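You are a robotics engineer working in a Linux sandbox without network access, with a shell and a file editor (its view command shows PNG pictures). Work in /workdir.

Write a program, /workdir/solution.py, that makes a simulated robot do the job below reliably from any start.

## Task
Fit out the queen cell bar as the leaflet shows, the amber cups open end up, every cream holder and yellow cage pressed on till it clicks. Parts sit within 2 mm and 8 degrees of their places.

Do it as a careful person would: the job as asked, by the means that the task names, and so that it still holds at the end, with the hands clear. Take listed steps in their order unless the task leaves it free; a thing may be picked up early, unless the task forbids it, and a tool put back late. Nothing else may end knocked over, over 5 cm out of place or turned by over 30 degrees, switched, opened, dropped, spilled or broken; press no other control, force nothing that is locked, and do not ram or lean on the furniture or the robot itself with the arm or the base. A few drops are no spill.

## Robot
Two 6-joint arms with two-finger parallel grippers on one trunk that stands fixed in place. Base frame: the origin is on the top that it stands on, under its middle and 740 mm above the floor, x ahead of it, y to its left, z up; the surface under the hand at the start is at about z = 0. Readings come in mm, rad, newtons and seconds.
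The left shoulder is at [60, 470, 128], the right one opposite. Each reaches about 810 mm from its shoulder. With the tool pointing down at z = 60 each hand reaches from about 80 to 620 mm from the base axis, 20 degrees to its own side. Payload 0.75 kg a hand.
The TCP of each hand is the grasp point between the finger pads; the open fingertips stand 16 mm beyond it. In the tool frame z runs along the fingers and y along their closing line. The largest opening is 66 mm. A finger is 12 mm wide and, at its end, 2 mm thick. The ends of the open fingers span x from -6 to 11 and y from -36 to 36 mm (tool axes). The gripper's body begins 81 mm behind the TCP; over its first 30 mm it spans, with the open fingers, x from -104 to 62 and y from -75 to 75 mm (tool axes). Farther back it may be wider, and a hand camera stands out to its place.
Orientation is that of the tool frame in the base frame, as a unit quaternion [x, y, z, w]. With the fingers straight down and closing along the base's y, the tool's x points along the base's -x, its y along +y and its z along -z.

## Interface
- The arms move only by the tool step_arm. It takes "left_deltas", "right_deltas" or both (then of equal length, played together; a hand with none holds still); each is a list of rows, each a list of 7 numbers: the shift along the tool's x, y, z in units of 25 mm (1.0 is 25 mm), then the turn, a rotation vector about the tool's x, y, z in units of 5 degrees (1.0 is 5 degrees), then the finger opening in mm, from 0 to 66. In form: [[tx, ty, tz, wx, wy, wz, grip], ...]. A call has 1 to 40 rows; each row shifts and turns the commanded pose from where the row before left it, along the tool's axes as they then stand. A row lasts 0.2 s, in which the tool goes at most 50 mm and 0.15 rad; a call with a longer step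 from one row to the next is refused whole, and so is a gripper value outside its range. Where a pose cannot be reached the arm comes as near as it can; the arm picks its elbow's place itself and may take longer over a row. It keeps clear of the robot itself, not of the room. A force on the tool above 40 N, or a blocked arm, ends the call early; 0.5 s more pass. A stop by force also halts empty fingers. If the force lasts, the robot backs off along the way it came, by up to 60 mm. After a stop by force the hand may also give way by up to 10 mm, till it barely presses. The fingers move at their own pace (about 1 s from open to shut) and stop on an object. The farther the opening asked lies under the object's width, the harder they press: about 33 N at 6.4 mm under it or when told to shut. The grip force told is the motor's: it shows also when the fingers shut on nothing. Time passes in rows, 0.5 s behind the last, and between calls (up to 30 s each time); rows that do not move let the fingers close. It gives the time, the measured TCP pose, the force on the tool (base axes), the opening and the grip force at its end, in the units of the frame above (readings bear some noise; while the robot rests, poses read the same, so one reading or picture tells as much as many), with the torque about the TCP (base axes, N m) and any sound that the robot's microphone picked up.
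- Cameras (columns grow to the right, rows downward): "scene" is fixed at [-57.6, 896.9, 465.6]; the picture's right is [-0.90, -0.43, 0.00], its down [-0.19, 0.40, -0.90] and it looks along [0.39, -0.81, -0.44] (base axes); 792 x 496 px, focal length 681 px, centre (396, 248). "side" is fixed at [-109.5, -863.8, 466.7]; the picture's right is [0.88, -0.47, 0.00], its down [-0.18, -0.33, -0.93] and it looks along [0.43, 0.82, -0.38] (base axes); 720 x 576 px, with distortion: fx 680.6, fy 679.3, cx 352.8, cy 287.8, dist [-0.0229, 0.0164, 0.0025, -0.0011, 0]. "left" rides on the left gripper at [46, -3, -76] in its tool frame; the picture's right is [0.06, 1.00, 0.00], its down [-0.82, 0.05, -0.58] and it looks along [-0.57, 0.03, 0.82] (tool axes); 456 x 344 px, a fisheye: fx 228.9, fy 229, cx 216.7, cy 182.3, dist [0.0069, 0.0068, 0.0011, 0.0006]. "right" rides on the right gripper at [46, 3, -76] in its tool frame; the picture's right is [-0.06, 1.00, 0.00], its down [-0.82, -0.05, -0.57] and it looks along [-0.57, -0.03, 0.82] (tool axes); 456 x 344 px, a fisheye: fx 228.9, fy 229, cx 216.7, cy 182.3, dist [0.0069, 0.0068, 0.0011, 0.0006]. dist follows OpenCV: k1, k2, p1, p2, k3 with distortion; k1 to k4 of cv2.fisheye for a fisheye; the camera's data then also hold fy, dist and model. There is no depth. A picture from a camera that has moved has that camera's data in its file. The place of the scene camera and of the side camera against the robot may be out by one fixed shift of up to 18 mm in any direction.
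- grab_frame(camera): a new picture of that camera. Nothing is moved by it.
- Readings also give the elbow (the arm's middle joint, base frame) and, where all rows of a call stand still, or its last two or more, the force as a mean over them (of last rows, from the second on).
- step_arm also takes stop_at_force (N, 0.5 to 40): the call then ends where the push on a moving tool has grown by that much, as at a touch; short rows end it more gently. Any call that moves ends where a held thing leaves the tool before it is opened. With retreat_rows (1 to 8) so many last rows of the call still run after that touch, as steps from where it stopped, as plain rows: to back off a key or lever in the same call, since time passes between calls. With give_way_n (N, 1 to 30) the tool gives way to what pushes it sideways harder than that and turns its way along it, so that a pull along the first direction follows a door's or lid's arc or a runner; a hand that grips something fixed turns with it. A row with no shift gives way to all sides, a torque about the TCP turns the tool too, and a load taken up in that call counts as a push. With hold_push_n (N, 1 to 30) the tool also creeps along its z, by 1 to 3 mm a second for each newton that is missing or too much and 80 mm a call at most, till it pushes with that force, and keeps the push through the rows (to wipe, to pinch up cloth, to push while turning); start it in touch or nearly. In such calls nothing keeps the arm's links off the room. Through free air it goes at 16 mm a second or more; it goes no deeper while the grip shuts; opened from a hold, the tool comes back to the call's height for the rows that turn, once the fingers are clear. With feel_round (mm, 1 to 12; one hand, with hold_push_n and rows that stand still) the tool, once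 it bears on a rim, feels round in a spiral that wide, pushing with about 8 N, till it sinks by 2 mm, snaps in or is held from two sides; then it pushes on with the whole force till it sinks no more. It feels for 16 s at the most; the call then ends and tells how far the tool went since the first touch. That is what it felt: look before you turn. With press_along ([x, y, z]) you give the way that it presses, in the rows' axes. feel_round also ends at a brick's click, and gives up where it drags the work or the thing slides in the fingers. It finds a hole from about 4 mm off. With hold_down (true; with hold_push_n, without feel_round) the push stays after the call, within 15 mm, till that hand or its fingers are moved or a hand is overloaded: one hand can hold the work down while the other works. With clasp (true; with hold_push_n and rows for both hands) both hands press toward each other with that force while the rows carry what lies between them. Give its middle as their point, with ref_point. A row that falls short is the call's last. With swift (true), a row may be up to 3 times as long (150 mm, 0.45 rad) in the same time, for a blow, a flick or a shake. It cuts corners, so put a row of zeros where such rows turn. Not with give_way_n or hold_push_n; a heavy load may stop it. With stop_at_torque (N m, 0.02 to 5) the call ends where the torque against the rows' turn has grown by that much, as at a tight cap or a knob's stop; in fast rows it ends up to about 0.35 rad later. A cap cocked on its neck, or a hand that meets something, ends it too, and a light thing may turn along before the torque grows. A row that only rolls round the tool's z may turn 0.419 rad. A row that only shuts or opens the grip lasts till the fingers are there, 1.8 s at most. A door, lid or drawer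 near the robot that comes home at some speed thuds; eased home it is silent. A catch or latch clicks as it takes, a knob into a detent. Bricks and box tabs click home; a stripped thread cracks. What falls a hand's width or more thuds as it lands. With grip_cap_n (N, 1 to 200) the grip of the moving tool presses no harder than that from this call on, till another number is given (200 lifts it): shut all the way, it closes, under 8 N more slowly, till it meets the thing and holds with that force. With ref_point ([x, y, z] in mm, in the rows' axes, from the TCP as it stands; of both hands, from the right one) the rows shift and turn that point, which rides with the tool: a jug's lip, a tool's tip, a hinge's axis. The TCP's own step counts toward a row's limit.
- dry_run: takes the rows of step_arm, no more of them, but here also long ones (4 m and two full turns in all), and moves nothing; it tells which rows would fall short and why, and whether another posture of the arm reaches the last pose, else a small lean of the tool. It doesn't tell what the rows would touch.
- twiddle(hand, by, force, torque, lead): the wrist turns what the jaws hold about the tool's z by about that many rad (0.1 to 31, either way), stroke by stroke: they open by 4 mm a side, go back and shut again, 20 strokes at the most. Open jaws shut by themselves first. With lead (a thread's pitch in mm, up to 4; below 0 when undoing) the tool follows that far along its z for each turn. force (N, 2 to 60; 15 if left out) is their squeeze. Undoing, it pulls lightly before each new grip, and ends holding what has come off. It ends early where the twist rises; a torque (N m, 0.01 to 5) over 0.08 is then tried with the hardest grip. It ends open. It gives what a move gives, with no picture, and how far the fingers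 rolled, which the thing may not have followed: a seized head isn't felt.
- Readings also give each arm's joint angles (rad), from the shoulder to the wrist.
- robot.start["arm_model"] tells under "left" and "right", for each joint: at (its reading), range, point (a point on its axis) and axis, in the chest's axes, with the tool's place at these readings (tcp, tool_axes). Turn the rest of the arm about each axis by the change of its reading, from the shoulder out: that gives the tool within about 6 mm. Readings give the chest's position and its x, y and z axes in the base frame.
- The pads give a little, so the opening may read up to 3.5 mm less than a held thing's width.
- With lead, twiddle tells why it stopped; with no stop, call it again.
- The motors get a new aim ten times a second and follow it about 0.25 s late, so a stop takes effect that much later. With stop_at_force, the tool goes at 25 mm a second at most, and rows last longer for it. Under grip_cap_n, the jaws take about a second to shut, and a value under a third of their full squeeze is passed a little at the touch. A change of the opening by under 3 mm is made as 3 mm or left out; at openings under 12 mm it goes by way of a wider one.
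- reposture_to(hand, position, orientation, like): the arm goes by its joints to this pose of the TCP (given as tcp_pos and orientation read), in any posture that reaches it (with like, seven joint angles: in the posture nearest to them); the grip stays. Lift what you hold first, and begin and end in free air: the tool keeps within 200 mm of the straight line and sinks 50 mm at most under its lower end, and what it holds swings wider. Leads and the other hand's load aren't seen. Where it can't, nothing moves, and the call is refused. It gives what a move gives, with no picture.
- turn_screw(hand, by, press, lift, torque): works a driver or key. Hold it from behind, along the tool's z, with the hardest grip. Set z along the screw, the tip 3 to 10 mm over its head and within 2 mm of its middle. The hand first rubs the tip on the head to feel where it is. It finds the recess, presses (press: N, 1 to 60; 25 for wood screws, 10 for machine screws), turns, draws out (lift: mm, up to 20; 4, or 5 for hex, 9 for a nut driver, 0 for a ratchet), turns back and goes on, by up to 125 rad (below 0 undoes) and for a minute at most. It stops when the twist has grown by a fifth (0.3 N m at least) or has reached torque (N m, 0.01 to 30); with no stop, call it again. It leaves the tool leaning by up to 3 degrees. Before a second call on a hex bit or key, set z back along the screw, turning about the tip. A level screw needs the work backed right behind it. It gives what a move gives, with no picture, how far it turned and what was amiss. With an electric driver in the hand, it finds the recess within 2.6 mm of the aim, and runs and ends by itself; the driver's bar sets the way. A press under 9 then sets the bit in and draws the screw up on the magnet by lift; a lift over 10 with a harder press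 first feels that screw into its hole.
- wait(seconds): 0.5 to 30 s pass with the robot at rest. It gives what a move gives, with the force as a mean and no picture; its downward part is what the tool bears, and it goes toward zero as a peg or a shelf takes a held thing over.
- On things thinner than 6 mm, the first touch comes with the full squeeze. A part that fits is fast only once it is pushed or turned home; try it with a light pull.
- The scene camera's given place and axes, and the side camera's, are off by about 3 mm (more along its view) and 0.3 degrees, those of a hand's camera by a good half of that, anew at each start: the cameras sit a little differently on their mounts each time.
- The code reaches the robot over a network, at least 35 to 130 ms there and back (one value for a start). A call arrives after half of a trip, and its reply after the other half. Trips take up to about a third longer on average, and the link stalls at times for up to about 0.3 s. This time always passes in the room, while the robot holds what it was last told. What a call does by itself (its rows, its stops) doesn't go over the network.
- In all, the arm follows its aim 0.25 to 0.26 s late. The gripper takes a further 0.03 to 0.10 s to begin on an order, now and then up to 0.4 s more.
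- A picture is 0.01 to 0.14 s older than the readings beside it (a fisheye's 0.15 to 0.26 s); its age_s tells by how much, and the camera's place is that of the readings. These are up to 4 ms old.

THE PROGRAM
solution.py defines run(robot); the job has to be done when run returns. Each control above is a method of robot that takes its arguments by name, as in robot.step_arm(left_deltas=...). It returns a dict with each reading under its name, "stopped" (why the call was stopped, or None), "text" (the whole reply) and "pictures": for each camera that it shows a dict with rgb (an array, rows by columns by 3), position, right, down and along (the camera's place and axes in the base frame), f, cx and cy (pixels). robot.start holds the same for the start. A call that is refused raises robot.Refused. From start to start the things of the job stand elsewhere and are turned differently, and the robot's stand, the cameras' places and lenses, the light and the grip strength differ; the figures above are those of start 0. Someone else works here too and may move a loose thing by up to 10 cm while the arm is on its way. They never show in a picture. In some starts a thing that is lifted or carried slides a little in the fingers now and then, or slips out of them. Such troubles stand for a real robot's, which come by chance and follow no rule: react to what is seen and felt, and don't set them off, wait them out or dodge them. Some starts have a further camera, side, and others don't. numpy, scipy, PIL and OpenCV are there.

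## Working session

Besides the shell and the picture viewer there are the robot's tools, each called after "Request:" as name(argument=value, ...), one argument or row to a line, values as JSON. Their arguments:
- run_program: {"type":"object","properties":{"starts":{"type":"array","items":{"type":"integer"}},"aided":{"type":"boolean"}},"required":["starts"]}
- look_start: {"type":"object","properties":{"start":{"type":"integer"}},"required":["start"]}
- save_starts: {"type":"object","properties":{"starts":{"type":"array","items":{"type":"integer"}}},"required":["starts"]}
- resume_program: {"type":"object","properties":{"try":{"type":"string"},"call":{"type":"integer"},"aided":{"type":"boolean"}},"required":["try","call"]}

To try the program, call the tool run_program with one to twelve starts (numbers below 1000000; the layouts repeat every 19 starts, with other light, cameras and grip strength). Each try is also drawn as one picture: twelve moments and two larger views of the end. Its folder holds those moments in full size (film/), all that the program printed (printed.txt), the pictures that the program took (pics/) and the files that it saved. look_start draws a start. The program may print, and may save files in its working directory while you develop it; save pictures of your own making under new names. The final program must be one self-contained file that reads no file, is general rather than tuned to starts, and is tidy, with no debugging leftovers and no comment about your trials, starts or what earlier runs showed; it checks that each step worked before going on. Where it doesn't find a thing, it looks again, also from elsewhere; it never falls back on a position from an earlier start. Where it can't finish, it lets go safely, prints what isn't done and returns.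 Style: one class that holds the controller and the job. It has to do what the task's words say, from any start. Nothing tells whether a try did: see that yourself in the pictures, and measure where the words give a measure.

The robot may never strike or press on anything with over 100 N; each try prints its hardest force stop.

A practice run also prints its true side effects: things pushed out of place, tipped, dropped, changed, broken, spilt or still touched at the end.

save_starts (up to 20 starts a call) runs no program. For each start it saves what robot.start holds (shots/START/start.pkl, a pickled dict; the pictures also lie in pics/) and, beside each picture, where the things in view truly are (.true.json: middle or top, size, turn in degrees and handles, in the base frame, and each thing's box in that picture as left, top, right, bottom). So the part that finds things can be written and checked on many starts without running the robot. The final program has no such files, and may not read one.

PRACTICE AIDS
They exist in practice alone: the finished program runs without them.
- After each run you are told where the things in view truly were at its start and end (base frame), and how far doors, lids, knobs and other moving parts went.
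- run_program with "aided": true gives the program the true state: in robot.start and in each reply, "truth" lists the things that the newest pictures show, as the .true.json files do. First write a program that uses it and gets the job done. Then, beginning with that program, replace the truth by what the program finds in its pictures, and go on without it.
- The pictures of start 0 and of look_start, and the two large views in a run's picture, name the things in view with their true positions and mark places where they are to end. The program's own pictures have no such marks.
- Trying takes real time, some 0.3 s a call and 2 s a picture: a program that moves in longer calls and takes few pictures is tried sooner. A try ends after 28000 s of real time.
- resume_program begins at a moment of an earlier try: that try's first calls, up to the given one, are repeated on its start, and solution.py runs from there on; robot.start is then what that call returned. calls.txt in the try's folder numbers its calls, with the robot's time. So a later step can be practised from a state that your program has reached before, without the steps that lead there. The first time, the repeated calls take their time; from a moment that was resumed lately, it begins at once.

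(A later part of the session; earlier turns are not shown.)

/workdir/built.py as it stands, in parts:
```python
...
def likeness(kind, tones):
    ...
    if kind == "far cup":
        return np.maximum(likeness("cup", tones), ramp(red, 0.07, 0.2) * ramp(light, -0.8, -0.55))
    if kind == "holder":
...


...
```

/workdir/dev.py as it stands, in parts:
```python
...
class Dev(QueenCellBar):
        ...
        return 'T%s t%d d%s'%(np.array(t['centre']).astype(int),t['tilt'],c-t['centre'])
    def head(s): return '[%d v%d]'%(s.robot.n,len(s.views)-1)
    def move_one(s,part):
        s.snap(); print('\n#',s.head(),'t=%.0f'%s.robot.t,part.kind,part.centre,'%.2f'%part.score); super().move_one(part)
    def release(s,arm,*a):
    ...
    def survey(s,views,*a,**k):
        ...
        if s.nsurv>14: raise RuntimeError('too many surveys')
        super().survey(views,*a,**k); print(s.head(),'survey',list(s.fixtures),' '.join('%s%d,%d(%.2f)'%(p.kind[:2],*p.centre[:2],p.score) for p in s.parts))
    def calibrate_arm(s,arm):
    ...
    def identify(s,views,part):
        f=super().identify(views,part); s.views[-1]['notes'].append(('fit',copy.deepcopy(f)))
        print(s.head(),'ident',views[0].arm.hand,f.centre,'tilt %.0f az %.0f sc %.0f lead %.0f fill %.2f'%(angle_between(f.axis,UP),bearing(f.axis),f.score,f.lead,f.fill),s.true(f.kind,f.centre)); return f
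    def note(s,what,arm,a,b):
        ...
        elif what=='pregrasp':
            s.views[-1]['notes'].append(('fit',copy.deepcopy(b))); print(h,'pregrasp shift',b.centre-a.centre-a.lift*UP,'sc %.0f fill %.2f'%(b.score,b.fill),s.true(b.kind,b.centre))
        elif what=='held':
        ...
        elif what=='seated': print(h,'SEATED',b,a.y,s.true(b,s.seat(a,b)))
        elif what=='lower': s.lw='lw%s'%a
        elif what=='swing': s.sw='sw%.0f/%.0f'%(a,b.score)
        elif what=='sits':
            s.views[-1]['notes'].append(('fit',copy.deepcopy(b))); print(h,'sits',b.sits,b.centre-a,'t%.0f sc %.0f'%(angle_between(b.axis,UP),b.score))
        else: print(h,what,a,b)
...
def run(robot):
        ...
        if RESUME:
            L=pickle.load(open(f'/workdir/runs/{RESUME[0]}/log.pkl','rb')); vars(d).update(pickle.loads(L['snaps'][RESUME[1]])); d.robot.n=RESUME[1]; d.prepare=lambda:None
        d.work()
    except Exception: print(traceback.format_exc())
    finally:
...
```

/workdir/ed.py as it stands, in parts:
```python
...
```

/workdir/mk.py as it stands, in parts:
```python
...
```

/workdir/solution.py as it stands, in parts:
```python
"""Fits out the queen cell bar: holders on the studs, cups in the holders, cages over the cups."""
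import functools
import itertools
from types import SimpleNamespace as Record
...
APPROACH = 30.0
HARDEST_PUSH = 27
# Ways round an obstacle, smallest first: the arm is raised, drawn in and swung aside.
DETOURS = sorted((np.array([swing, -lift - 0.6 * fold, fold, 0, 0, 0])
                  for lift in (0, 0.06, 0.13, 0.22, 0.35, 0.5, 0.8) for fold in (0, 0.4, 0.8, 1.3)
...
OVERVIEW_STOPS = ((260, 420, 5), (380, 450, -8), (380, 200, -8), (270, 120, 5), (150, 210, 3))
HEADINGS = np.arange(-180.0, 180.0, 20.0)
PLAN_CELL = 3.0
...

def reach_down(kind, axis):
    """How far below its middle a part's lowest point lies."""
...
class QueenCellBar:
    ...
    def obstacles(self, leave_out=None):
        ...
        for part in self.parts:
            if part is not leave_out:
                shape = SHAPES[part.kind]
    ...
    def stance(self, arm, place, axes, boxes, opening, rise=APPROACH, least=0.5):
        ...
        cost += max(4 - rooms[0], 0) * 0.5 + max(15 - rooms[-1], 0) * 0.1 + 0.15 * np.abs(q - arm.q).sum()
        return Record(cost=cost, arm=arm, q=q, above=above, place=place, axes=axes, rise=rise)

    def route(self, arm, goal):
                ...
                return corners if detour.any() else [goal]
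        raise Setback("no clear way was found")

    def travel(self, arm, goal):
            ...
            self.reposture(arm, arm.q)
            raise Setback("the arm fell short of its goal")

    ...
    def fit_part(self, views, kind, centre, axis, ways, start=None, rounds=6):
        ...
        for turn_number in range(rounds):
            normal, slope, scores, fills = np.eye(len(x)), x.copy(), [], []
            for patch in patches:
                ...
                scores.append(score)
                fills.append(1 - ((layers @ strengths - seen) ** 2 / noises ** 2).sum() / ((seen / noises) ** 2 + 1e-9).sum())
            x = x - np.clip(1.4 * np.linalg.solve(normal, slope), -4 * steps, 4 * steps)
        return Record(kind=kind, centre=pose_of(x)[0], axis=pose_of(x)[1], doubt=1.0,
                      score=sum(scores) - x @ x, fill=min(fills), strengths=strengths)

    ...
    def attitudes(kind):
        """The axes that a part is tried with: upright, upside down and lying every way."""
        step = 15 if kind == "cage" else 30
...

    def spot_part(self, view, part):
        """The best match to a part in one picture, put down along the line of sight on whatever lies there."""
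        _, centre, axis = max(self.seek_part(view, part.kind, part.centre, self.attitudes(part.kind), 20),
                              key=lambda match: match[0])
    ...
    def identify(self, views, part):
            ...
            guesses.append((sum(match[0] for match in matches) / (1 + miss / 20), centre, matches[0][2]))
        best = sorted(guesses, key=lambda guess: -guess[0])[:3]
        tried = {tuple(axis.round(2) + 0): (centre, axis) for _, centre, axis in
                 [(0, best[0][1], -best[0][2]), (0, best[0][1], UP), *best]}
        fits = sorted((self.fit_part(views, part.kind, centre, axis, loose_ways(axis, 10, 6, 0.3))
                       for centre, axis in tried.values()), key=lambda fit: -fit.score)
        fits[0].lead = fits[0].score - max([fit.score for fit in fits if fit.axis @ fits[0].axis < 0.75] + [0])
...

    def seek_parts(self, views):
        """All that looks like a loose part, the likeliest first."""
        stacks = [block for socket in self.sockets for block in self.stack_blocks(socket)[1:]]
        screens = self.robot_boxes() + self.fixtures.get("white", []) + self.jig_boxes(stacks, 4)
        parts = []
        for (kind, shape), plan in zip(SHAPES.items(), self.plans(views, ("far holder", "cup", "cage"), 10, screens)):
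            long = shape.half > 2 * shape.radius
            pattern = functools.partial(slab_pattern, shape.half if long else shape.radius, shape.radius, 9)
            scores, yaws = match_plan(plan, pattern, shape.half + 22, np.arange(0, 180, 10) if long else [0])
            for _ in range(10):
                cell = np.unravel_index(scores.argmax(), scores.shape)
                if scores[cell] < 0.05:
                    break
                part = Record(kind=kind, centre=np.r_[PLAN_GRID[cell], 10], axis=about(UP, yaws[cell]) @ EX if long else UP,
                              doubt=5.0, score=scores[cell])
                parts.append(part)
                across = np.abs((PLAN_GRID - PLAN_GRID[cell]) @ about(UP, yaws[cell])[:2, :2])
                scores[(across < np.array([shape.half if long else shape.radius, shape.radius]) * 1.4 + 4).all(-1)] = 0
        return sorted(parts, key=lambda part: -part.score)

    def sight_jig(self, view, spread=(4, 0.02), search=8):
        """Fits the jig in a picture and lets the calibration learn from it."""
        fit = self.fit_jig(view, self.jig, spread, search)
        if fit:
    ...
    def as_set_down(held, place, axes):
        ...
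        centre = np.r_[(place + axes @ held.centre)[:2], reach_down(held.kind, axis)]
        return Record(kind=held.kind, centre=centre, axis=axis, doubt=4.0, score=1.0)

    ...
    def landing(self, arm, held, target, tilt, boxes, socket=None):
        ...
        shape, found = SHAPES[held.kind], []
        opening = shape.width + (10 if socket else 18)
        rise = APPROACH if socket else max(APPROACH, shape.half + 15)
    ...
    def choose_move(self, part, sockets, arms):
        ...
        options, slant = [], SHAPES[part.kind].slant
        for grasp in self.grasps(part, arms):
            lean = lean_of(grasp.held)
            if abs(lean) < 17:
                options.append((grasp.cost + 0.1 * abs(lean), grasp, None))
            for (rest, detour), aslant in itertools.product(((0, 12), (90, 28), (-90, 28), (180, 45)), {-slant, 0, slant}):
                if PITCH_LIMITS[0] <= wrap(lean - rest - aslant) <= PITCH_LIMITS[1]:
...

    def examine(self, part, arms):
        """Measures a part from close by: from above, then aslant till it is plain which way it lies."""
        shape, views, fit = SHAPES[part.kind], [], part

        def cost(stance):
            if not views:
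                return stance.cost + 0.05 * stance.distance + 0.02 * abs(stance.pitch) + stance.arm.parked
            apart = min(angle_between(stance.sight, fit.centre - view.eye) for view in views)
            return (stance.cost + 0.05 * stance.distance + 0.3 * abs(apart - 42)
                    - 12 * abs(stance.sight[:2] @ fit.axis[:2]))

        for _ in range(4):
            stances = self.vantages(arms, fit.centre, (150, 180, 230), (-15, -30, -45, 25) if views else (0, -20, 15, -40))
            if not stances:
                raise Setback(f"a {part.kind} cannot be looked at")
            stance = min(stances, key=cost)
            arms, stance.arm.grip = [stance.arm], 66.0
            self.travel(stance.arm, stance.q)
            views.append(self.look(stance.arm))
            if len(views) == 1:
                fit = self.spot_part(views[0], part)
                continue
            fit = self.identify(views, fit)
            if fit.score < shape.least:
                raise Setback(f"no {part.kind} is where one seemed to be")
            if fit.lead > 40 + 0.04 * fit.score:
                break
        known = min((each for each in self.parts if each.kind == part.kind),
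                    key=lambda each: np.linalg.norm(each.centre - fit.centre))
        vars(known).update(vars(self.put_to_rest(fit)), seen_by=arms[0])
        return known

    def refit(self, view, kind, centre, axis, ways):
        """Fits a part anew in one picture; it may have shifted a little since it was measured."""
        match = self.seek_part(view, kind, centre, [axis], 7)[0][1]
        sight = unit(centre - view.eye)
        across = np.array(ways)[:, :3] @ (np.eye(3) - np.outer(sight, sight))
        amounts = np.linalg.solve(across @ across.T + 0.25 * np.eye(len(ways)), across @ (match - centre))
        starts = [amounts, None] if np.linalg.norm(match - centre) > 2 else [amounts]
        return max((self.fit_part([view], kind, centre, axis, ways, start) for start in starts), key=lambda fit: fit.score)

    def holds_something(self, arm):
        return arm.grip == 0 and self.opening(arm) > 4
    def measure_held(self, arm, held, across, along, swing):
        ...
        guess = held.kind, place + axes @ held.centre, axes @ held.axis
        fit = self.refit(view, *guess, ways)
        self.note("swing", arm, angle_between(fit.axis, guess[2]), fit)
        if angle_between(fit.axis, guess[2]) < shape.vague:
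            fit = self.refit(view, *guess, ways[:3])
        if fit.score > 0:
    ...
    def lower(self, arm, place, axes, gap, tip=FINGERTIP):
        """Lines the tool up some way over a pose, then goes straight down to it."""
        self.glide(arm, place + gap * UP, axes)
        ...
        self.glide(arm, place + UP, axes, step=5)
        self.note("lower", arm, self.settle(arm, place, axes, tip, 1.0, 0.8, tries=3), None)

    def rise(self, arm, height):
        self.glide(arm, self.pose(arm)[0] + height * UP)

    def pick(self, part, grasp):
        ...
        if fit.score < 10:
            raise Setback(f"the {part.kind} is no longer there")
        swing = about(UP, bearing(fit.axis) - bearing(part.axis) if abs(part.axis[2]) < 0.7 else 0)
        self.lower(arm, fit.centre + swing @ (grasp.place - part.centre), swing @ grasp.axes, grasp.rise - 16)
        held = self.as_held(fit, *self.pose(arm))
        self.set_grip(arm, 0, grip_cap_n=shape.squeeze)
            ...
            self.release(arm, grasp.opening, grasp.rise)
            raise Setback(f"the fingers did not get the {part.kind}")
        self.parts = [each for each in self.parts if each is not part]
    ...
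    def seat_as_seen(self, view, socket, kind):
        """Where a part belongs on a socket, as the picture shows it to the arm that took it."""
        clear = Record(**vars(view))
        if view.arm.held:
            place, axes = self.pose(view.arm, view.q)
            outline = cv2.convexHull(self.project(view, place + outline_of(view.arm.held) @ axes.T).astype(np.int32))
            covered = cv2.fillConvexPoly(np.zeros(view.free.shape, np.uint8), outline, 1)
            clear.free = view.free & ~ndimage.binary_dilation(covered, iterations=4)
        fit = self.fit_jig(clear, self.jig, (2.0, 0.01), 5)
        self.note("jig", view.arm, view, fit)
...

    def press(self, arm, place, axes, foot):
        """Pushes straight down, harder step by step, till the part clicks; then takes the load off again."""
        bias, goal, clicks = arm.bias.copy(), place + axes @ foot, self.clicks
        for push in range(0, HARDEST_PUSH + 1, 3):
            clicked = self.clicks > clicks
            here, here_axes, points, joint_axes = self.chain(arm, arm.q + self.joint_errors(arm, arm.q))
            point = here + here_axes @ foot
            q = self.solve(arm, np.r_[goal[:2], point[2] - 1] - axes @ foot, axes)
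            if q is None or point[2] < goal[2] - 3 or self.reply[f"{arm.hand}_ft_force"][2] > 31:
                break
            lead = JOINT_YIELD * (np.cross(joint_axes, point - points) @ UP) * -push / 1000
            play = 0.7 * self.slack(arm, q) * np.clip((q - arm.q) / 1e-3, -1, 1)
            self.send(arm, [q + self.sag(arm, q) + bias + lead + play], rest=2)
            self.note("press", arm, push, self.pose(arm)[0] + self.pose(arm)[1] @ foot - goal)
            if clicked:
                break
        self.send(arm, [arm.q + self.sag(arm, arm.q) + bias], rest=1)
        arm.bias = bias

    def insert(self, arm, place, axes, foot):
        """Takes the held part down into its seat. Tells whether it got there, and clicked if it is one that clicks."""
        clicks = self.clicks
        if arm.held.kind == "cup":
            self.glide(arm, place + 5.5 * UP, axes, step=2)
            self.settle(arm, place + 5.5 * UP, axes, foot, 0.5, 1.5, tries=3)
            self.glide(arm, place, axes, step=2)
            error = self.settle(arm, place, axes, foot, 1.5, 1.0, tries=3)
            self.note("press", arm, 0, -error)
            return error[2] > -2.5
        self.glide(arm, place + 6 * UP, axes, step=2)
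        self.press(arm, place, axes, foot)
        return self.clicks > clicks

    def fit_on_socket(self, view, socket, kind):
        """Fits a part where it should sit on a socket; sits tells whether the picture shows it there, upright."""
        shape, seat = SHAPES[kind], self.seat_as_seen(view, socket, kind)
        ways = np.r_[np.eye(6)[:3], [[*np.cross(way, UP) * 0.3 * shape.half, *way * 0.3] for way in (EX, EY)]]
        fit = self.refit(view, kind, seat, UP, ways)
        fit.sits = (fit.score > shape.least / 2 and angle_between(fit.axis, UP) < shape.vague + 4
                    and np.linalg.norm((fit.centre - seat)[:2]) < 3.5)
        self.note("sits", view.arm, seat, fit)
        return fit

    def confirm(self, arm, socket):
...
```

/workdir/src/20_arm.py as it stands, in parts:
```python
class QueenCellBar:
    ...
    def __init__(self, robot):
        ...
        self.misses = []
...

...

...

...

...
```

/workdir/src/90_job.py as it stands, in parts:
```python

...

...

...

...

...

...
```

View /workdir/v/a.png

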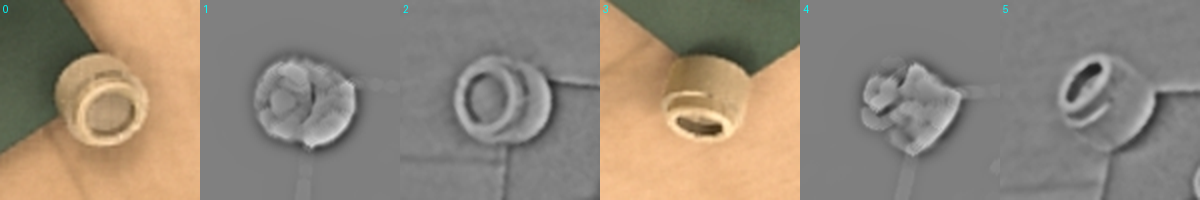

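```bash
cd /workdir && python3 - <<'E'
from ed import *
sub('10','import functools\n','import contextlib\nimport functools\n')
sub('10','ramp(red, 0.07, 0.2) * ramp(light, -0.8, -0.55))','0.7 * ramp(red, 0.07, 0.2) * ramp(light, -0.8, -0.55))')
sub('10','HARDEST_PUSH = 27\n','HARDEST_PUSH = 27\nMOST_ROUNDS = 100\n')
sub('10','HEADINGS = np','OVERVIEW_SHIFTS = (0, 0, -50, 40, -90)\nHEADINGS = np')
sub('10','''def reach_down(''','''def likely_part(kind, centre, axis, promise, doubt=5.0, known=False):
    """A loose part: how well worth a look it is, how far (mm) it may be off, and whether it has been measured."""
    return Record(kind=kind, centre=centre, axis=axis, promise=promise, doubt=doubt, known=known)


def apart(a, b):
    """The level distance between two points."""
    return np.linalg.norm((a - b)[:2])


def reach_down(''')
sub('20','table_tones=[], parked=False)','table_tones=[],\n                     snags=[], parked=False)')
sub('20','''                raise Setback(f"the {arm.hand} arm stopped: {reply['stopped']}")
''','''                raise self.snag(arm, arm.q, reply["stopped"])
''')
sub('20','''    def opening(self''','''    @staticmethod
    def snag(arm, q, reason):
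        """A setback in a posture, which is shunned from now on."""
        arm.snags.append(q)
        return Setback(reason)

    def opening(self''')
sub('30','''    @staticmethod
    def find_edges''','''    def without(self, view, outlines):
        """The view with what lies within these outlines of points counted as hidden."""
        covered = np.zeros(view.free.shape, np.uint8)
        for outline in outlines:
            cv2.fillConvexPoly(covered, cv2.convexHull(self.project(view, outline).astype(np.int32)), 1)
        return Record(**{**vars(view), "free": view.free & ~ndimage.binary_dilation(covered, iterations=4)})

    @staticmethod
    def find_edges''')
sub('40','            if part is not leave_out:','            if part is not leave_out and part.doubt < 10:')
sub('40','''        return Record(cost=cost, arm=arm''','''        cost += 8 * sum(np.abs(q - snag).max() < 0.4 for snag in arm.snags)
        return Record(cost=cost, arm=arm''')
sub('40','raise Setback("no clear way was found")','raise self.snag(arm, goal, "no clear way was found")')
sub('40','raise Setback("the arm fell short of its goal")','raise self.snag(arm, goal, "the arm fell short of its goal")')
between('50','        """The axes that a part is tried with','    def spot_part','''        """The axes that a part is tried with: upright, upside down, lying every way and, if it is short, tipped."""
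        if kind == "cage":
            return [UP, -UP] + [about(UP, azimuth) @ EX for azimuth in range(0, 360, 15)]
        return [UP, -UP] + [about(UP, azimuth) @ about(EY, tilt) @ UP
                            for tilt, step in ((90, 30), (25, 60)) for azimuth in range(0, 360, step)]

''')
sub('50','self.attitudes(part.kind), 20),','self.attitudes(part.kind), 15 + part.doubt),')
sub('50','''        best = sorted(guesses, key=lambda guess: -guess[0])[:3]
        tried = {tuple(axis.round(2) + 0): (centre, axis) for _, centre, axis in
                 [(0, best[0][1], -best[0][2]), (0, best[0][1], UP), *best]}
''','''        best = sorted(guesses, key=lambda guess: -guess[0])[:3]
        lying = max((guess for guess in guesses if abs(guess[2][2]) < 0.5), key=lambda guess: guess[0])
        tried = {tuple(axis.round(2) + 0): (centre, axis) for _, centre, axis in
                 [(0, best[0][1], -best[0][2]), guesses[0], lying, *best]}
''')
sub('50','''        return Record(kind=kind, centre=pose_of(x)[0], axis=pose_of(x)[1], doubt=1.0,
                      score=sum(scores) - x @ x, fill=min(fills), strengths=strengths)''','''        return Record(kind=kind, centre=pose_of(x)[0], axis=pose_of(x)[1], score=sum(scores) - x @ x)''')
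sub('50','''                fills.append(1 - ((layers @ strengths - seen) ** 2 / noises ** 2).sum() / ((seen / noises) ** 2 + 1e-9).sum())
''','')
sub('50','normal, slope, scores, fills = np.eye(len(x)), x.copy(), [], []','normal, slope, scores = np.eye(len(x)), x.copy(), []')
between('60','    def seek_parts','    def sight_jig','''    def seek_parts(self, views):
        """All that looks like a loose part; what does not lie on the table or the green board is less likely."""
        stacks = [block for socket in self.sockets for block in self.stack_blocks(socket)[1:]]
        screens = self.robot_boxes() + self.fixtures.get("white", []) + self.jig_boxes(stacks, 4)
        plans = self.plans(views, ("far holder", "far cup", "cage", "table", "green"), 10, screens)
        setting = 0.3 + 0.7 * ramp(blur(np.minimum(plans[2:].sum(0), 1), 20 / PLAN_CELL), 0.3, 0.65)
        parts = []
        for (kind, shape), plan in zip(SHAPES.items(), plans):
            long = shape.half > 2 * shape.radius
            half = np.array([shape.half if long else shape.radius, shape.radius])
            scores, yaws = match_plan(plan, functools.partial(slab_pattern, *half, 9), shape.half + 22,
                                      np.arange(0, 180, 10) if long else [0])
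            scores *= np.maximum(setting, 0.8 * long)
            for _ in range(12):
                cell = np.unravel_index(scores.argmax(), scores.shape)
                if scores[cell] < 0.03:
                    break
                axes = about(UP, yaws[cell])
                parts.append(likely_part(kind, np.r_[PLAN_GRID[cell], 10], axes @ EX if long else UP, scores[cell]))
                scores[(np.abs((PLAN_GRID - PLAN_GRID[cell]) @ axes[:2, :2]) < half * 1.4 + 4).all(-1)] = 0
        return parts

''')
sub('70','return Record(kind=held.kind, centre=centre, axis=axis, doubt=4.0, score=1.0)','return likely_part(held.kind, centre, axis, 1.0, doubt=4.0, known=True)')
sub('70','opening = shape.width + (10 if socket else 18)','opening = shape.width + (13 if socket else 18)')
sub('70','''        for grasp in self.grasps(part, arms):
            lean = lean_of(grasp.held)
            if abs(lean) < 17:
                options.append((grasp.cost + 0.1 * abs(lean), grasp, None))
''','''        stands_true = part.axis[2] == 1 and part.centre[2] - SHAPES[part.kind].half < 25
        for grasp in self.grasps(part, arms):
            lean = lean_of(grasp.held)
            if abs(lean) < 17:
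                options.append((grasp.cost + 1.5 * abs(lean) + 25 * (not stands_true), grasp, None))
''')
between('80','    def examine','    def refit','''    def examine(self, part, arms):
        """Measures a part from close by: from above, then aslant till it is plain which way it lies."""
        shape, views, fit = SHAPES[part.kind], [], part
        fitted = [self.seat(socket, part.kind) + rim_points(UP, shape.radius, shape.half)
                  for socket in self.sockets if part.kind in socket.stack and apart(self.seat(socket), part.centre) < 80]

        def cost(stance):
            if not views:
                return stance.cost + 0.05 * stance.distance + 0.02 * abs(stance.pitch) + stance.arm.parked
            spread = min(angle_between(stance.sight, fit.centre - view.eye) for view in views)
            return (stance.cost + 0.05 * stance.distance + 0.3 * abs(spread - 42)
                    - 12 * abs(stance.sight[:2] @ fit.axis[:2])
                    + 30 * hidden(fit.centre[None], fit.centre - stance.sight * stance.distance, screens)[0])

        screens = self.obstacles(part)
        screens = screens[[distances(part.centre[None], each[None])[0] > 3 for each in screens]]
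        for _ in range(5):
            stances = self.vantages(arms, fit.centre, (150, 180, 230), (-15, -30, -45, 25) if views else (0, -20, 15, -40))
            if not stances:
                raise Setback(f"a {part.kind} cannot be looked at")
            stance = min(stances, key=cost)
            arms, stance.arm.grip = [stance.arm], 66.0
            self.travel(stance.arm, stance.q)
            views.append(self.without(self.look(stance.arm), fitted))
            if len(views) == 1:
                fit = self.spot_part(views[0], part)
                continue
            fit = self.identify(views, fit)
            if fit.score < 0 or (fit.score > shape.least and fit.lead > 40 + 0.04 * fit.score):
                break
        if fit.score < shape.least:
            self.parts = [each for each in self.parts if each is not part]
            raise Setback(f"no {part.kind} is where one seemed to be")
        self.put_to_rest(fit)
        vars(fit).update(promise=1.0, doubt=1.0, known=True, seen_by=arms[0])
        body = box(fit.centre, frame_of(fit.axis), [shape.radius, shape.radius, shape.half])[None]
        others = [each for each in self.parts if distances(each.centre[None], body)[0] > 4]
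        if len(others) == len(self.parts) or part.doubt > 10:
            others = [each for each in others if each is not part]
        self.parts = others + [fit]
        return fit

''')
between('80','    def refit','    def holds_something','''    def refit(self, view, kind, centre, axis, ways, slides=((0, 0, 0),)):
        """Fits a part anew in one picture; it may have shifted a little, or slid, since it was measured."""
        matches = [(*self.seek_part(view, kind, centre + slide, [axis], 6)[0], slide) for slide in np.array(slides)]
        _, match, _, slide = max(matches, key=lambda match: match[0] - match[3] @ match[3] / 4)
        sight, shifts = unit(centre - view.eye), np.array(ways)[:, :3]
        rates = shifts @ (np.eye(3) - 0.8 * np.outer(sight, sight))
        amounts = np.linalg.solve(rates @ rates.T + 0.25 * np.eye(len(ways)), rates @ (match - centre - 0.8 * sight * (sight @ slide)))
        starts = [amounts, None] if np.linalg.norm(match - centre) > 2 else [amounts]
        return max((self.fit_part([view], kind, centre, axis, ways, start) for start in starts), key=lambda fit: fit.score)

''')
sub('80','''        fit = self.refit(view, *guess, ways)
''','''        slides = np.outer(np.arange(-2, 3) * shape.half / 6, z)
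        fit = self.refit(view, *guess, ways, slides)
''')
sub('80','fit = self.refit(view, *guess, ways[:3])','fit = self.refit(view, *guess, ways[:3], slides)')
sub('80','''"""Lines the tool up some way over a pose, then goes straight down to it."""''','''"""Lines the tool up some way over a pose, then goes straight down to it. Tells how far off it stays."""''')
sub('80','''        self.note("lower", arm, self.settle(arm, place, axes, tip, 1.0, 0.8, tries=3), None)
''','''        error = self.settle(arm, place, axes, tip, 1.0, 0.8, tries=3)
        self.note("lower", arm, error, None)
        return np.linalg.norm(error)
''')
sub('80','''        self.glide(arm, self.pose(arm)[0] + height * UP)
''','''        """Takes the tool straight up, or up and inward where the arm is too short for that."""
        place, axes = self.pose(arm)
        goals = (place + height * UP + drift * unit((arm.shoulder - place) * [1, 1, 0]) for drift in (0, 10, 25, 50))
        self.glide(arm, next((goal for goal in goals if self.solve(arm, goal, axes) is not None), place))
''')
sub('80','''            raise Setback(f"the {part.kind} is no longer there")''','''            part.known = False
            raise Setback(f"the {part.kind} is no longer there")''')
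sub('80','''        self.lower(arm, fit.centre + swing @ (grasp.place - part.centre), swing @ grasp.axes, grasp.rise - 16)
''','''        if self.lower(arm, fit.centre + swing @ (grasp.place - part.centre), swing @ grasp.axes, grasp.rise - 16) > 5:
            raise self.snag(arm, grasp.q, f"the fingers cannot get down to the {part.kind}")
''')
sub('80','''raise Setback(f"the fingers did not get the {part.kind}")''','''raise self.snag(arm, grasp.q, f"the fingers did not get the {part.kind}")''')
between('80','        clear = Record(**vars(view))','        fit = self.fit_jig(clear','''        place, axes = self.pose(view.arm, view.q)
        clear = self.without(view, [place + outline_of(view.arm.held) @ axes.T] if view.arm.held else [])
''')
between('80','    def press','    def fit_on_socket','''    def press(self, arm, place, axes, foot):
        """Pushes straight down, harder step by step, till the part clicks."""
        bias, goal, clicks = arm.bias.copy(), place + axes @ foot, self.clicks
        for push in range(0, HARDEST_PUSH + 1, 3):
            clicked = self.clicks > clicks
            here, here_axes, points, joint_axes = self.chain(arm, arm.q + self.joint_errors(arm, arm.q))
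            point = here + here_axes @ foot
            q = self.solve(arm, np.r_[goal[:2], point[2] - 1] - axes @ foot, axes)
            if q is None or point[2] < goal[2] - 4 or self.reply[f"{arm.hand}_ft_force"][2] > 31:
                break
            lead = JOINT_YIELD * (np.cross(joint_axes, point - points) @ UP) * -push / 1000
            play = 0.7 * self.slack(arm, q) * np.clip((q - arm.q) / 1e-3, -1, 1)
            self.send(arm, [q + self.sag(arm, q) + bias + lead + play], rest=2)
            self.note("press", arm, push, self.pose(arm)[0] + self.pose(arm)[1] @ foot - goal)
            if clicked:
                break

    def insert(self, arm, place, axes, foot):
        """Takes the held part down into its seat, then the load off. Tells whether it is home: clicked, but for a cup."""
        self.glide(arm, place + 7.5 * UP, axes, step=2)
        self.settle(arm, place + 7 * UP, axes, foot, 0.5, 1.5, tries=4)
        self.note("press", arm, -1, self.pose(arm)[0] + self.pose(arm)[1] @ foot - place - axes @ foot)
        clicks, bias = self.clicks, arm.bias.copy()
        if arm.held.kind == "cup":
            self.glide(arm, place, axes, step=2)
            error = self.settle(arm, place, axes, foot, 1.5, 1.2, tries=2)
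            self.note("press", arm, 0, -error)
            home = error[2] > -3
        else:
            with contextlib.suppress(Setback):
                self.press(arm, place, axes, foot)
            home = self.clicks > clicks
        self.send(arm, [arm.q + self.sag(arm, arm.q) + bias], rest=1)
        arm.bias = bias
        return home

''')
sub('80','''        fit.sits = (fit.score > shape.least / 2 and angle_between(fit.axis, UP) < shape.vague + 4
                    and np.linalg.norm((fit.centre - seat)[:2]) < 3.5)
        self.note("sits", view.arm, seat, fit)
        return fit
''','''        sits = fit.score > 0 and angle_between(fit.axis, UP) < 12 and apart(fit.centre, seat) < 4
        self.note("sits", view.arm, sits, (seat, fit))
        return sits
''')
sub('80','''    def fit_on_socket(self, view, socket, kind):
        """Fits a part where it should sit on a socket; sits tells whether the picture shows it there, upright."""''','''    def sits(self, view, socket, kind):
        """Tells whether a picture shows a part of this kind upright on a socket."""''')
between('80','    def confirm',None,'''    def confirm(self, socket, view=None):
        """Looks whether the top part of a socket sits right; if not, it counts as a loose part again."""
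        kind = socket.stack[-1]
        if view and self.sits(view, socket, kind):
            return
        stances = self.vantages(self.arms.values(), self.seat(socket, kind), (140, 170, 220), (0, -20, 15))
        for _ in range(1 if view else 2):
            if not stances:
                return
            stance = min(stances, key=lambda stance: stance.cost + 0.05 * stance.distance + 3 * stance.arm.parked)
            self.travel(stance.arm, stance.q)
            if self.sits(self.look(stance.arm), socket, kind):
                return
            stances = [each for each in stances if angle_between(each.sight, stance.sight) > 15]
        print(f"A {kind} does not sit right; it is taken up again.")
        socket.stack.pop()
        self.parts.append(likely_part(kind, self.seat(socket, kind), UP, 2.0, known=True))

    def put_on(self, arm, landing):
        """Fits the held part on its socket."""
        kind = arm.held.kind
        self.travel(arm, landing.above)
        if not self.insert(arm, *self.line_up(arm, landing, arm.held)):
            raise self.snag(arm, landing.q, f"a {kind} does not go home")
        landing.socket.stack.append(kind)
        self.release(arm, landing.opening, APPROACH + SHAPES[kind].half / 2)
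        self.confirm(landing.socket, self.look(arm))
        self.note("seated", arm, landing.socket, kind)
''')
open('src/90_job.py','w').write('''
    # ------------------------------------------------------------------ the job

    def open_sockets(self, kind):
        return [socket for socket in self.sockets if len(socket.stack) == KINDS.index(kind)]

    def worth(self, part):
        """A part's promise, halved for each setback at its place."""
        return part.promise / 2 ** sum(miss.kind == part.kind and apart(miss.centre, part.centre) < 20 for miss in self.misses)

    def survey(self, views, margin=2.0, guesses=()):
        """Finds anew what stands on the table: of each kind, as many parts as are still loose."""
        for view in views:
            self.place_view(view)
        self.seek_fixtures(views, margin)
        known = [part for part in self.parts if part.known]
        found = [part for part in self.seek_parts(views) if not any(
            each.kind == part.kind and apart(each.centre, part.centre) < 8 + min(each.centre[2], 34) for each in known)]
        self.parts = []
        for part in sorted([*known, *found, *guesses], key=lambda part: -self.worth(part) - part.known):
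            if sum(each.kind == part.kind for each in self.parts) < sum(part.kind not in socket.stack for socket in self.sockets):
                self.parts.append(part)

    def prepare(self, shift):
        """Finds the jig and calibrates both arms on it."""
        self.get_ready()
        views = self.overview(shift)
        self.jig, self.jig_sightings = self.seek_jig(views), []
        if self.jig is None:
            raise Setback("the jig was not found")
        self.seek_table(views)
        self.survey(views, margin=15.0)
        for arm in reversed(self.arms.values()):
            if not self.calibrate_arm(arm):
                raise Setback(f"the {arm.hand} arm could not be calibrated")
        self.calibrated = True

    def take_stock(self, kind, shift):
        """Checks the cups that stand open, and looks for the loose parts; some may hide on the jig."""
        for socket in self.open_sockets("cage"):
            self.confirm(socket)
        origin, axes = self.jig_frame(self.jig)
        self.survey(self.overview(shift), guesses=[likely_part(kind, origin + axes @ [0, y, PLATE_TOP], UP, 0.06, doubt=25.0)
                                                   for y in range(-125, 126, 50)])

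    def move_one(self, part):
        """Takes a part to a socket, or to a spot from which it can get there."""
        arms, sockets = list(self.arms.values()), self.open_sockets(part.kind)
        part = self.examine(part, arms)
        for socket in sockets:
            if part.kind == "cup" and part.axis[2] == 1 and np.linalg.norm(part.centre - self.seat(socket, "cup")) < 5 \\
                    and not any(miss.kind == "cup" and apart(miss.centre, part.centre) < 5 for miss in self.misses):
                self.misses.append(self.parts.pop())
                socket.stack.append(part.kind)
                return self.confirm(socket)
        grasp, landing = self.choose_move(part, sockets, arms)
        if grasp.arm is not part.seen_by:
            part = self.examine(part, [grasp.arm])
            grasp, landing = self.choose_move(part, sockets, [grasp.arm])
        self.note("move", grasp.arm, part, (grasp, landing))
        self.pick(part, grasp)
        if landing.socket:
            return self.put_on(grasp.arm, landing)
        return self.set_down(grasp.arm, landing, part.lift if apart(landing.target, part.centre) < 150 else 0.0)

    def put_aside(self, arm):
        """Sets the held part down on the table, standing or lying as is easiest."""
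        part, boxes = self.as_set_down(arm.held, *self.pose(arm)), self.obstacles()
        spots = self.spots(part, self.sockets)
        for tilt in sorted((0, 90, -90, 180), key=lambda tilt: abs(wrap(lean_of(arm.held) - tilt + 10))):
            landing = self.spot_landing(arm, arm.held, tilt, spots, boxes)
            if landing:
                return self.set_down(arm, landing, 0.0)
        raise Setback(f"no spot was found for the {part.kind}")

    def recover(self):
        """Frees the hands after a setback. A part that has left the fingers is looked for under them."""
        for arm in self.arms.values():
            if arm.parked:
                continue
            if arm.held and not self.holds_something(arm):
                place, axes = self.pose(arm)
                below = (place + axes @ arm.held.centre) * [1, 1, 0]
                if distances(below[None], np.array(self.jig_boxes(JIG_BOXES)))[0] < 10:
                    self.parts.append(likely_part(arm.held.kind, below + (PLATE_TOP + 12) * UP, UP, 2.0, doubt=25.0, known=True))
                arm.held = None
            if not arm.held:
                self.set_grip(arm, max(self.opening(arm), 30))
            if self.pose(arm)[0][2] < 150:
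                with contextlib.suppress(Setback):
                    self.rise(arm, 45)
            self.reposture(arm, arm.q)
            if arm.held:
                self.put_aside(arm)

    def work(self):
        """Fits all holders, then all cups, then all cages, looking over the table anew for each kind and after a setback."""
        surveyed, setbacks = None, 0
        for _ in range(MOST_ROUNDS):
            kind, part = next(filter(self.open_sockets, KINDS), None), None
            if kind is None:
                return
            try:
                shift = OVERVIEW_SHIFTS[setbacks % len(OVERVIEW_SHIFTS)]
                if setbacks:
                    self.recover()
                if not self.calibrated:
                    self.prepare(shift)
                elif surveyed != kind:
                    self.take_stock(kind, shift)
                    surveyed = kind
                else:
                    part = max((part for part in self.parts if part.kind == kind), key=self.worth, default=None)
                    if part is None:
                        raise Setback(f"no {kind} is to be seen")
                    self.move_one(part)
                    setbacks = 0
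            except (Setback, self.robot.Refused) as setback:
                print(f"Looking again: {setback}.")
                surveyed, setbacks = None, setbacks + 1
                self.misses += [part] if part else []

    def finish(self):
        """Lets go of what is held, takes the hands clear and tells what is not done."""
        for step in [self.recover] * 3 * any(arm.held or arm.grip == 0 for arm in self.arms.values()) + [
                functools.partial(self.park, arm) for arm in self.arms.values()]:
            with contextlib.suppress(Setback, self.robot.Refused):
                step()
        for kind in KINDS:
            missing = sum(kind not in socket.stack for socket in self.sockets)
            if missing:
                print(f"Not done: {missing} of the {kind}s could not be fitted.")


def run(robot):
    job = QueenCellBar(robot)
    try:
        job.work()
    finally:
        job.finish()
''')
sub('20','        self.clicks = 0\n','        self.clicks = 0\n        self.calibrated = False\n') if 'self.clicks = 0' in open('src/20_arm.py').read() else sub('10','        self.clicks = 0\n','        self.clicks = 0\n        self.calibrated = False\n')
D='dev.py'
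s=open(D).read()
s=s.replace("'%.2f'%part.score","'%.2f'%part.promise").replace("p.centre[:2],p.score)","p.centre[:2],p.promise)").replace(" fill %.2f","").replace(",f.fill)",")").replace(",b.fill)",")")
s=s.replace("s.views[-1]['notes'].append(('fit',copy.deepcopy(b))); print(h,'sits',b.sits,b.centre-a,'t%.0f sc %.0f'%(angle_between(b.axis,UP),b.score))","c,b=b; s.views[-1]['notes'].append(('fit',copy.deepcopy(b))); print(h,'sits',a,b.centre-c,'t%.0f sc %.0f'%(angle_between(b.axis,UP),b.score),s.true(b.kind,c))")
s=s.replace("        d.work()\n","        d.work(); d.finish()\n").replace("d.prepare=lambda:None","d.calibrated=True")
s=s.replace("elif what=='lower': s.lw='lw%s'%a\n","""elif what=='lower':
            s.lw='lw%s'%a
            if np.linalg.norm(a)>5: s.diagnose(arm)
""")
s=s.replace("    def head(s)","""    def diagnose(s,arm):
        print('DIAG',s.lw,'force',s.reply[arm.hand+'_ft_force'],s.reply[arm.hand+'_moment'],'q',s.reply[arm.hand+'_joint angles'],'cmd',arm.command.round(3).tolist(),'bias',arm.bias.round(3).tolist())
        print('DIAG',s.robot.r.dry_run(**{arm.hand+'_deltas':[[0,0,0.2,0,0,0,arm.grip]]})['text'][:400])
        for c in ('scene','side'):
            try: cv2.imwrite('diag_%d_%s.png'%(s.robot.n,c),np.asarray(s.robot.r.grab_frame(camera=c)['pictures'][c]['rgb'])[...,::-1])
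            except Exception: pass
    def head(s)""")
open(D,'w').write(s)
E
sed -i 's/p.score/p.promise/g; s/fs\[0\].score/fs[0].promise/g' t17.py; python3 mk.py && python3 -c "import ast;ast.parse(open('solution.py').read())" && python3 t17.py | tail -19 | cut -c1-110
```

```text
023_start0 ho 0.21/0.18@372,-489 cu 0.22/0.08 ca 0.49/0.10
024_start1 ho 0.24/0.00 cu 0.24/0.11 ca 0.49/0.12
024_start2 ho 0.21/0.04 cu 0.14/0.11@243,-531 ca 0.53/0.11
024_start3 ho 0.24/0.05 cu 0.28/0.12 ca 0.46/0.10
025_start10 ho 0.19/0.05 cu 0.30/0.07 ca 0.35/0.12
025_start11 ho 0.22/0.13 cu 0.34/0.13 ca 0.47/0.11
025_start12 ho 0.28/0.05 cu 0.14/0.13@159,597 ca 0.53/0.12
025_start13 ho 0.27/0.04 cu 0.23/0.10 ca 0.46/0.13
025_start14 ho 0.30/0.06 cu 0.22/0.15@393,-477 ca 0.29/0.10
025_start15 ho 0.30/0.05 cu 0.25/0.09 ca 0.48/0.10
025_start4 ho 0.31/0.30@96,-678 cu 0.25/0.14 ca 0.44/0.12
025_start5 ho 0.42/0.10 cu 0.32/0.20@300,561 ca 0.40/0.11
025_start6 ho 0.29/0.04 cu 0.27/0.19@330,-561 ca 0.54/0.11
025_start7 ho 0.28/0.08 cu 0.18/0.12@171,579 ca 0.51/0.13
025_start8 ho 0.31/0.07 cu 0.27/0.12 ca 0.45/0.12
025_start9 ho 0.29/0.04 cu 0.17/0.10@129,-183 ca 0.51/0.12
holder weak [0.19 0.21 0.21 0.22 0.24] false [0.3  0.18 0.13 0.1  0.08] inversions 0
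cup weak [0.14 0.14 0.17 0.18 0.22] false [0.2  0.19 0.15 0.14 0.13] inversions 0
cage weak [0.29 0.35 0.4  0.44 0.45] false [0.13 0.13 0.12 0.12 0.12] inversions 0
```

```bash
cd /workdir && ls && wc -l src/*.py && python3 mk.py && wc -l solution.py && cat rep.sh && cat mk.py
```

```text
D1.pkl
D2.pkl
D3.pkl
S.pkl
built.py
cal0.pkl
cal1.py
cal2.py
cal3.py
cal4.py
dev.py
devlib.py
ds.py
dv.py
e1.py
e2.py
e3.py
ed.py
fg.py
fg2.py
fits_cage.pkl
fits_cup.pkl
fits_holder.pkl
fr.py
fr2.py
jig0.py
jig1.py
jig2.py
kin.py
lib0.py
lib1.py
mk.py
mont.py
o.sh
pics
rep.sh
runs
shots
solution.py
src
src_bak1
src_bak2
st1.py
start0
sv.py
t1.py
t10.py
t11.py
t12.py
t13.py
t14.py
t15.py
t16.py
t17.py
t18.py
t19.py
t2.py
t20.py
t3.py
t4.py
t5.py
t6.py
t7.py
t8.py
t9.py
top.py
truth.pkl
v
wr.py
x0.py
x1.py
x2.py
  350 src/10_head.py
  214 src/20_arm.py
  234 src/30_view.py
  124 src/40_plan.py
  130 src/50_parts.py
  114 src/60_survey.py
  137 src/70_choose.py
  232 src/80_handle.py
  140 src/90_job.py
 1675 total
1767 solution.py
#!/bin/bash
for d in /workdir/runs/$1_start*; do echo "== $(basename $d)"; grep -E "Looking|END|Traceback|Error|does not sit|>>|missed|not done|Not done" $d/out.txt | grep -v "heard: snap" | cut -c1-170 | uniq -c | head -${2:-14}; done
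import sys
from devlib import source
d=open('/workdir/dev.py').read()
if len(sys.argv)>2: d=d.replace('RESUME=None',f'RESUME=({sys.argv[1]!r},{sys.argv[2]})')
s=source()
if '\ndef run(robot)' in s: s=s[:s.index('\ndef run(robot)')]
open('/workdir/solution.py','w').write(s+d)
```

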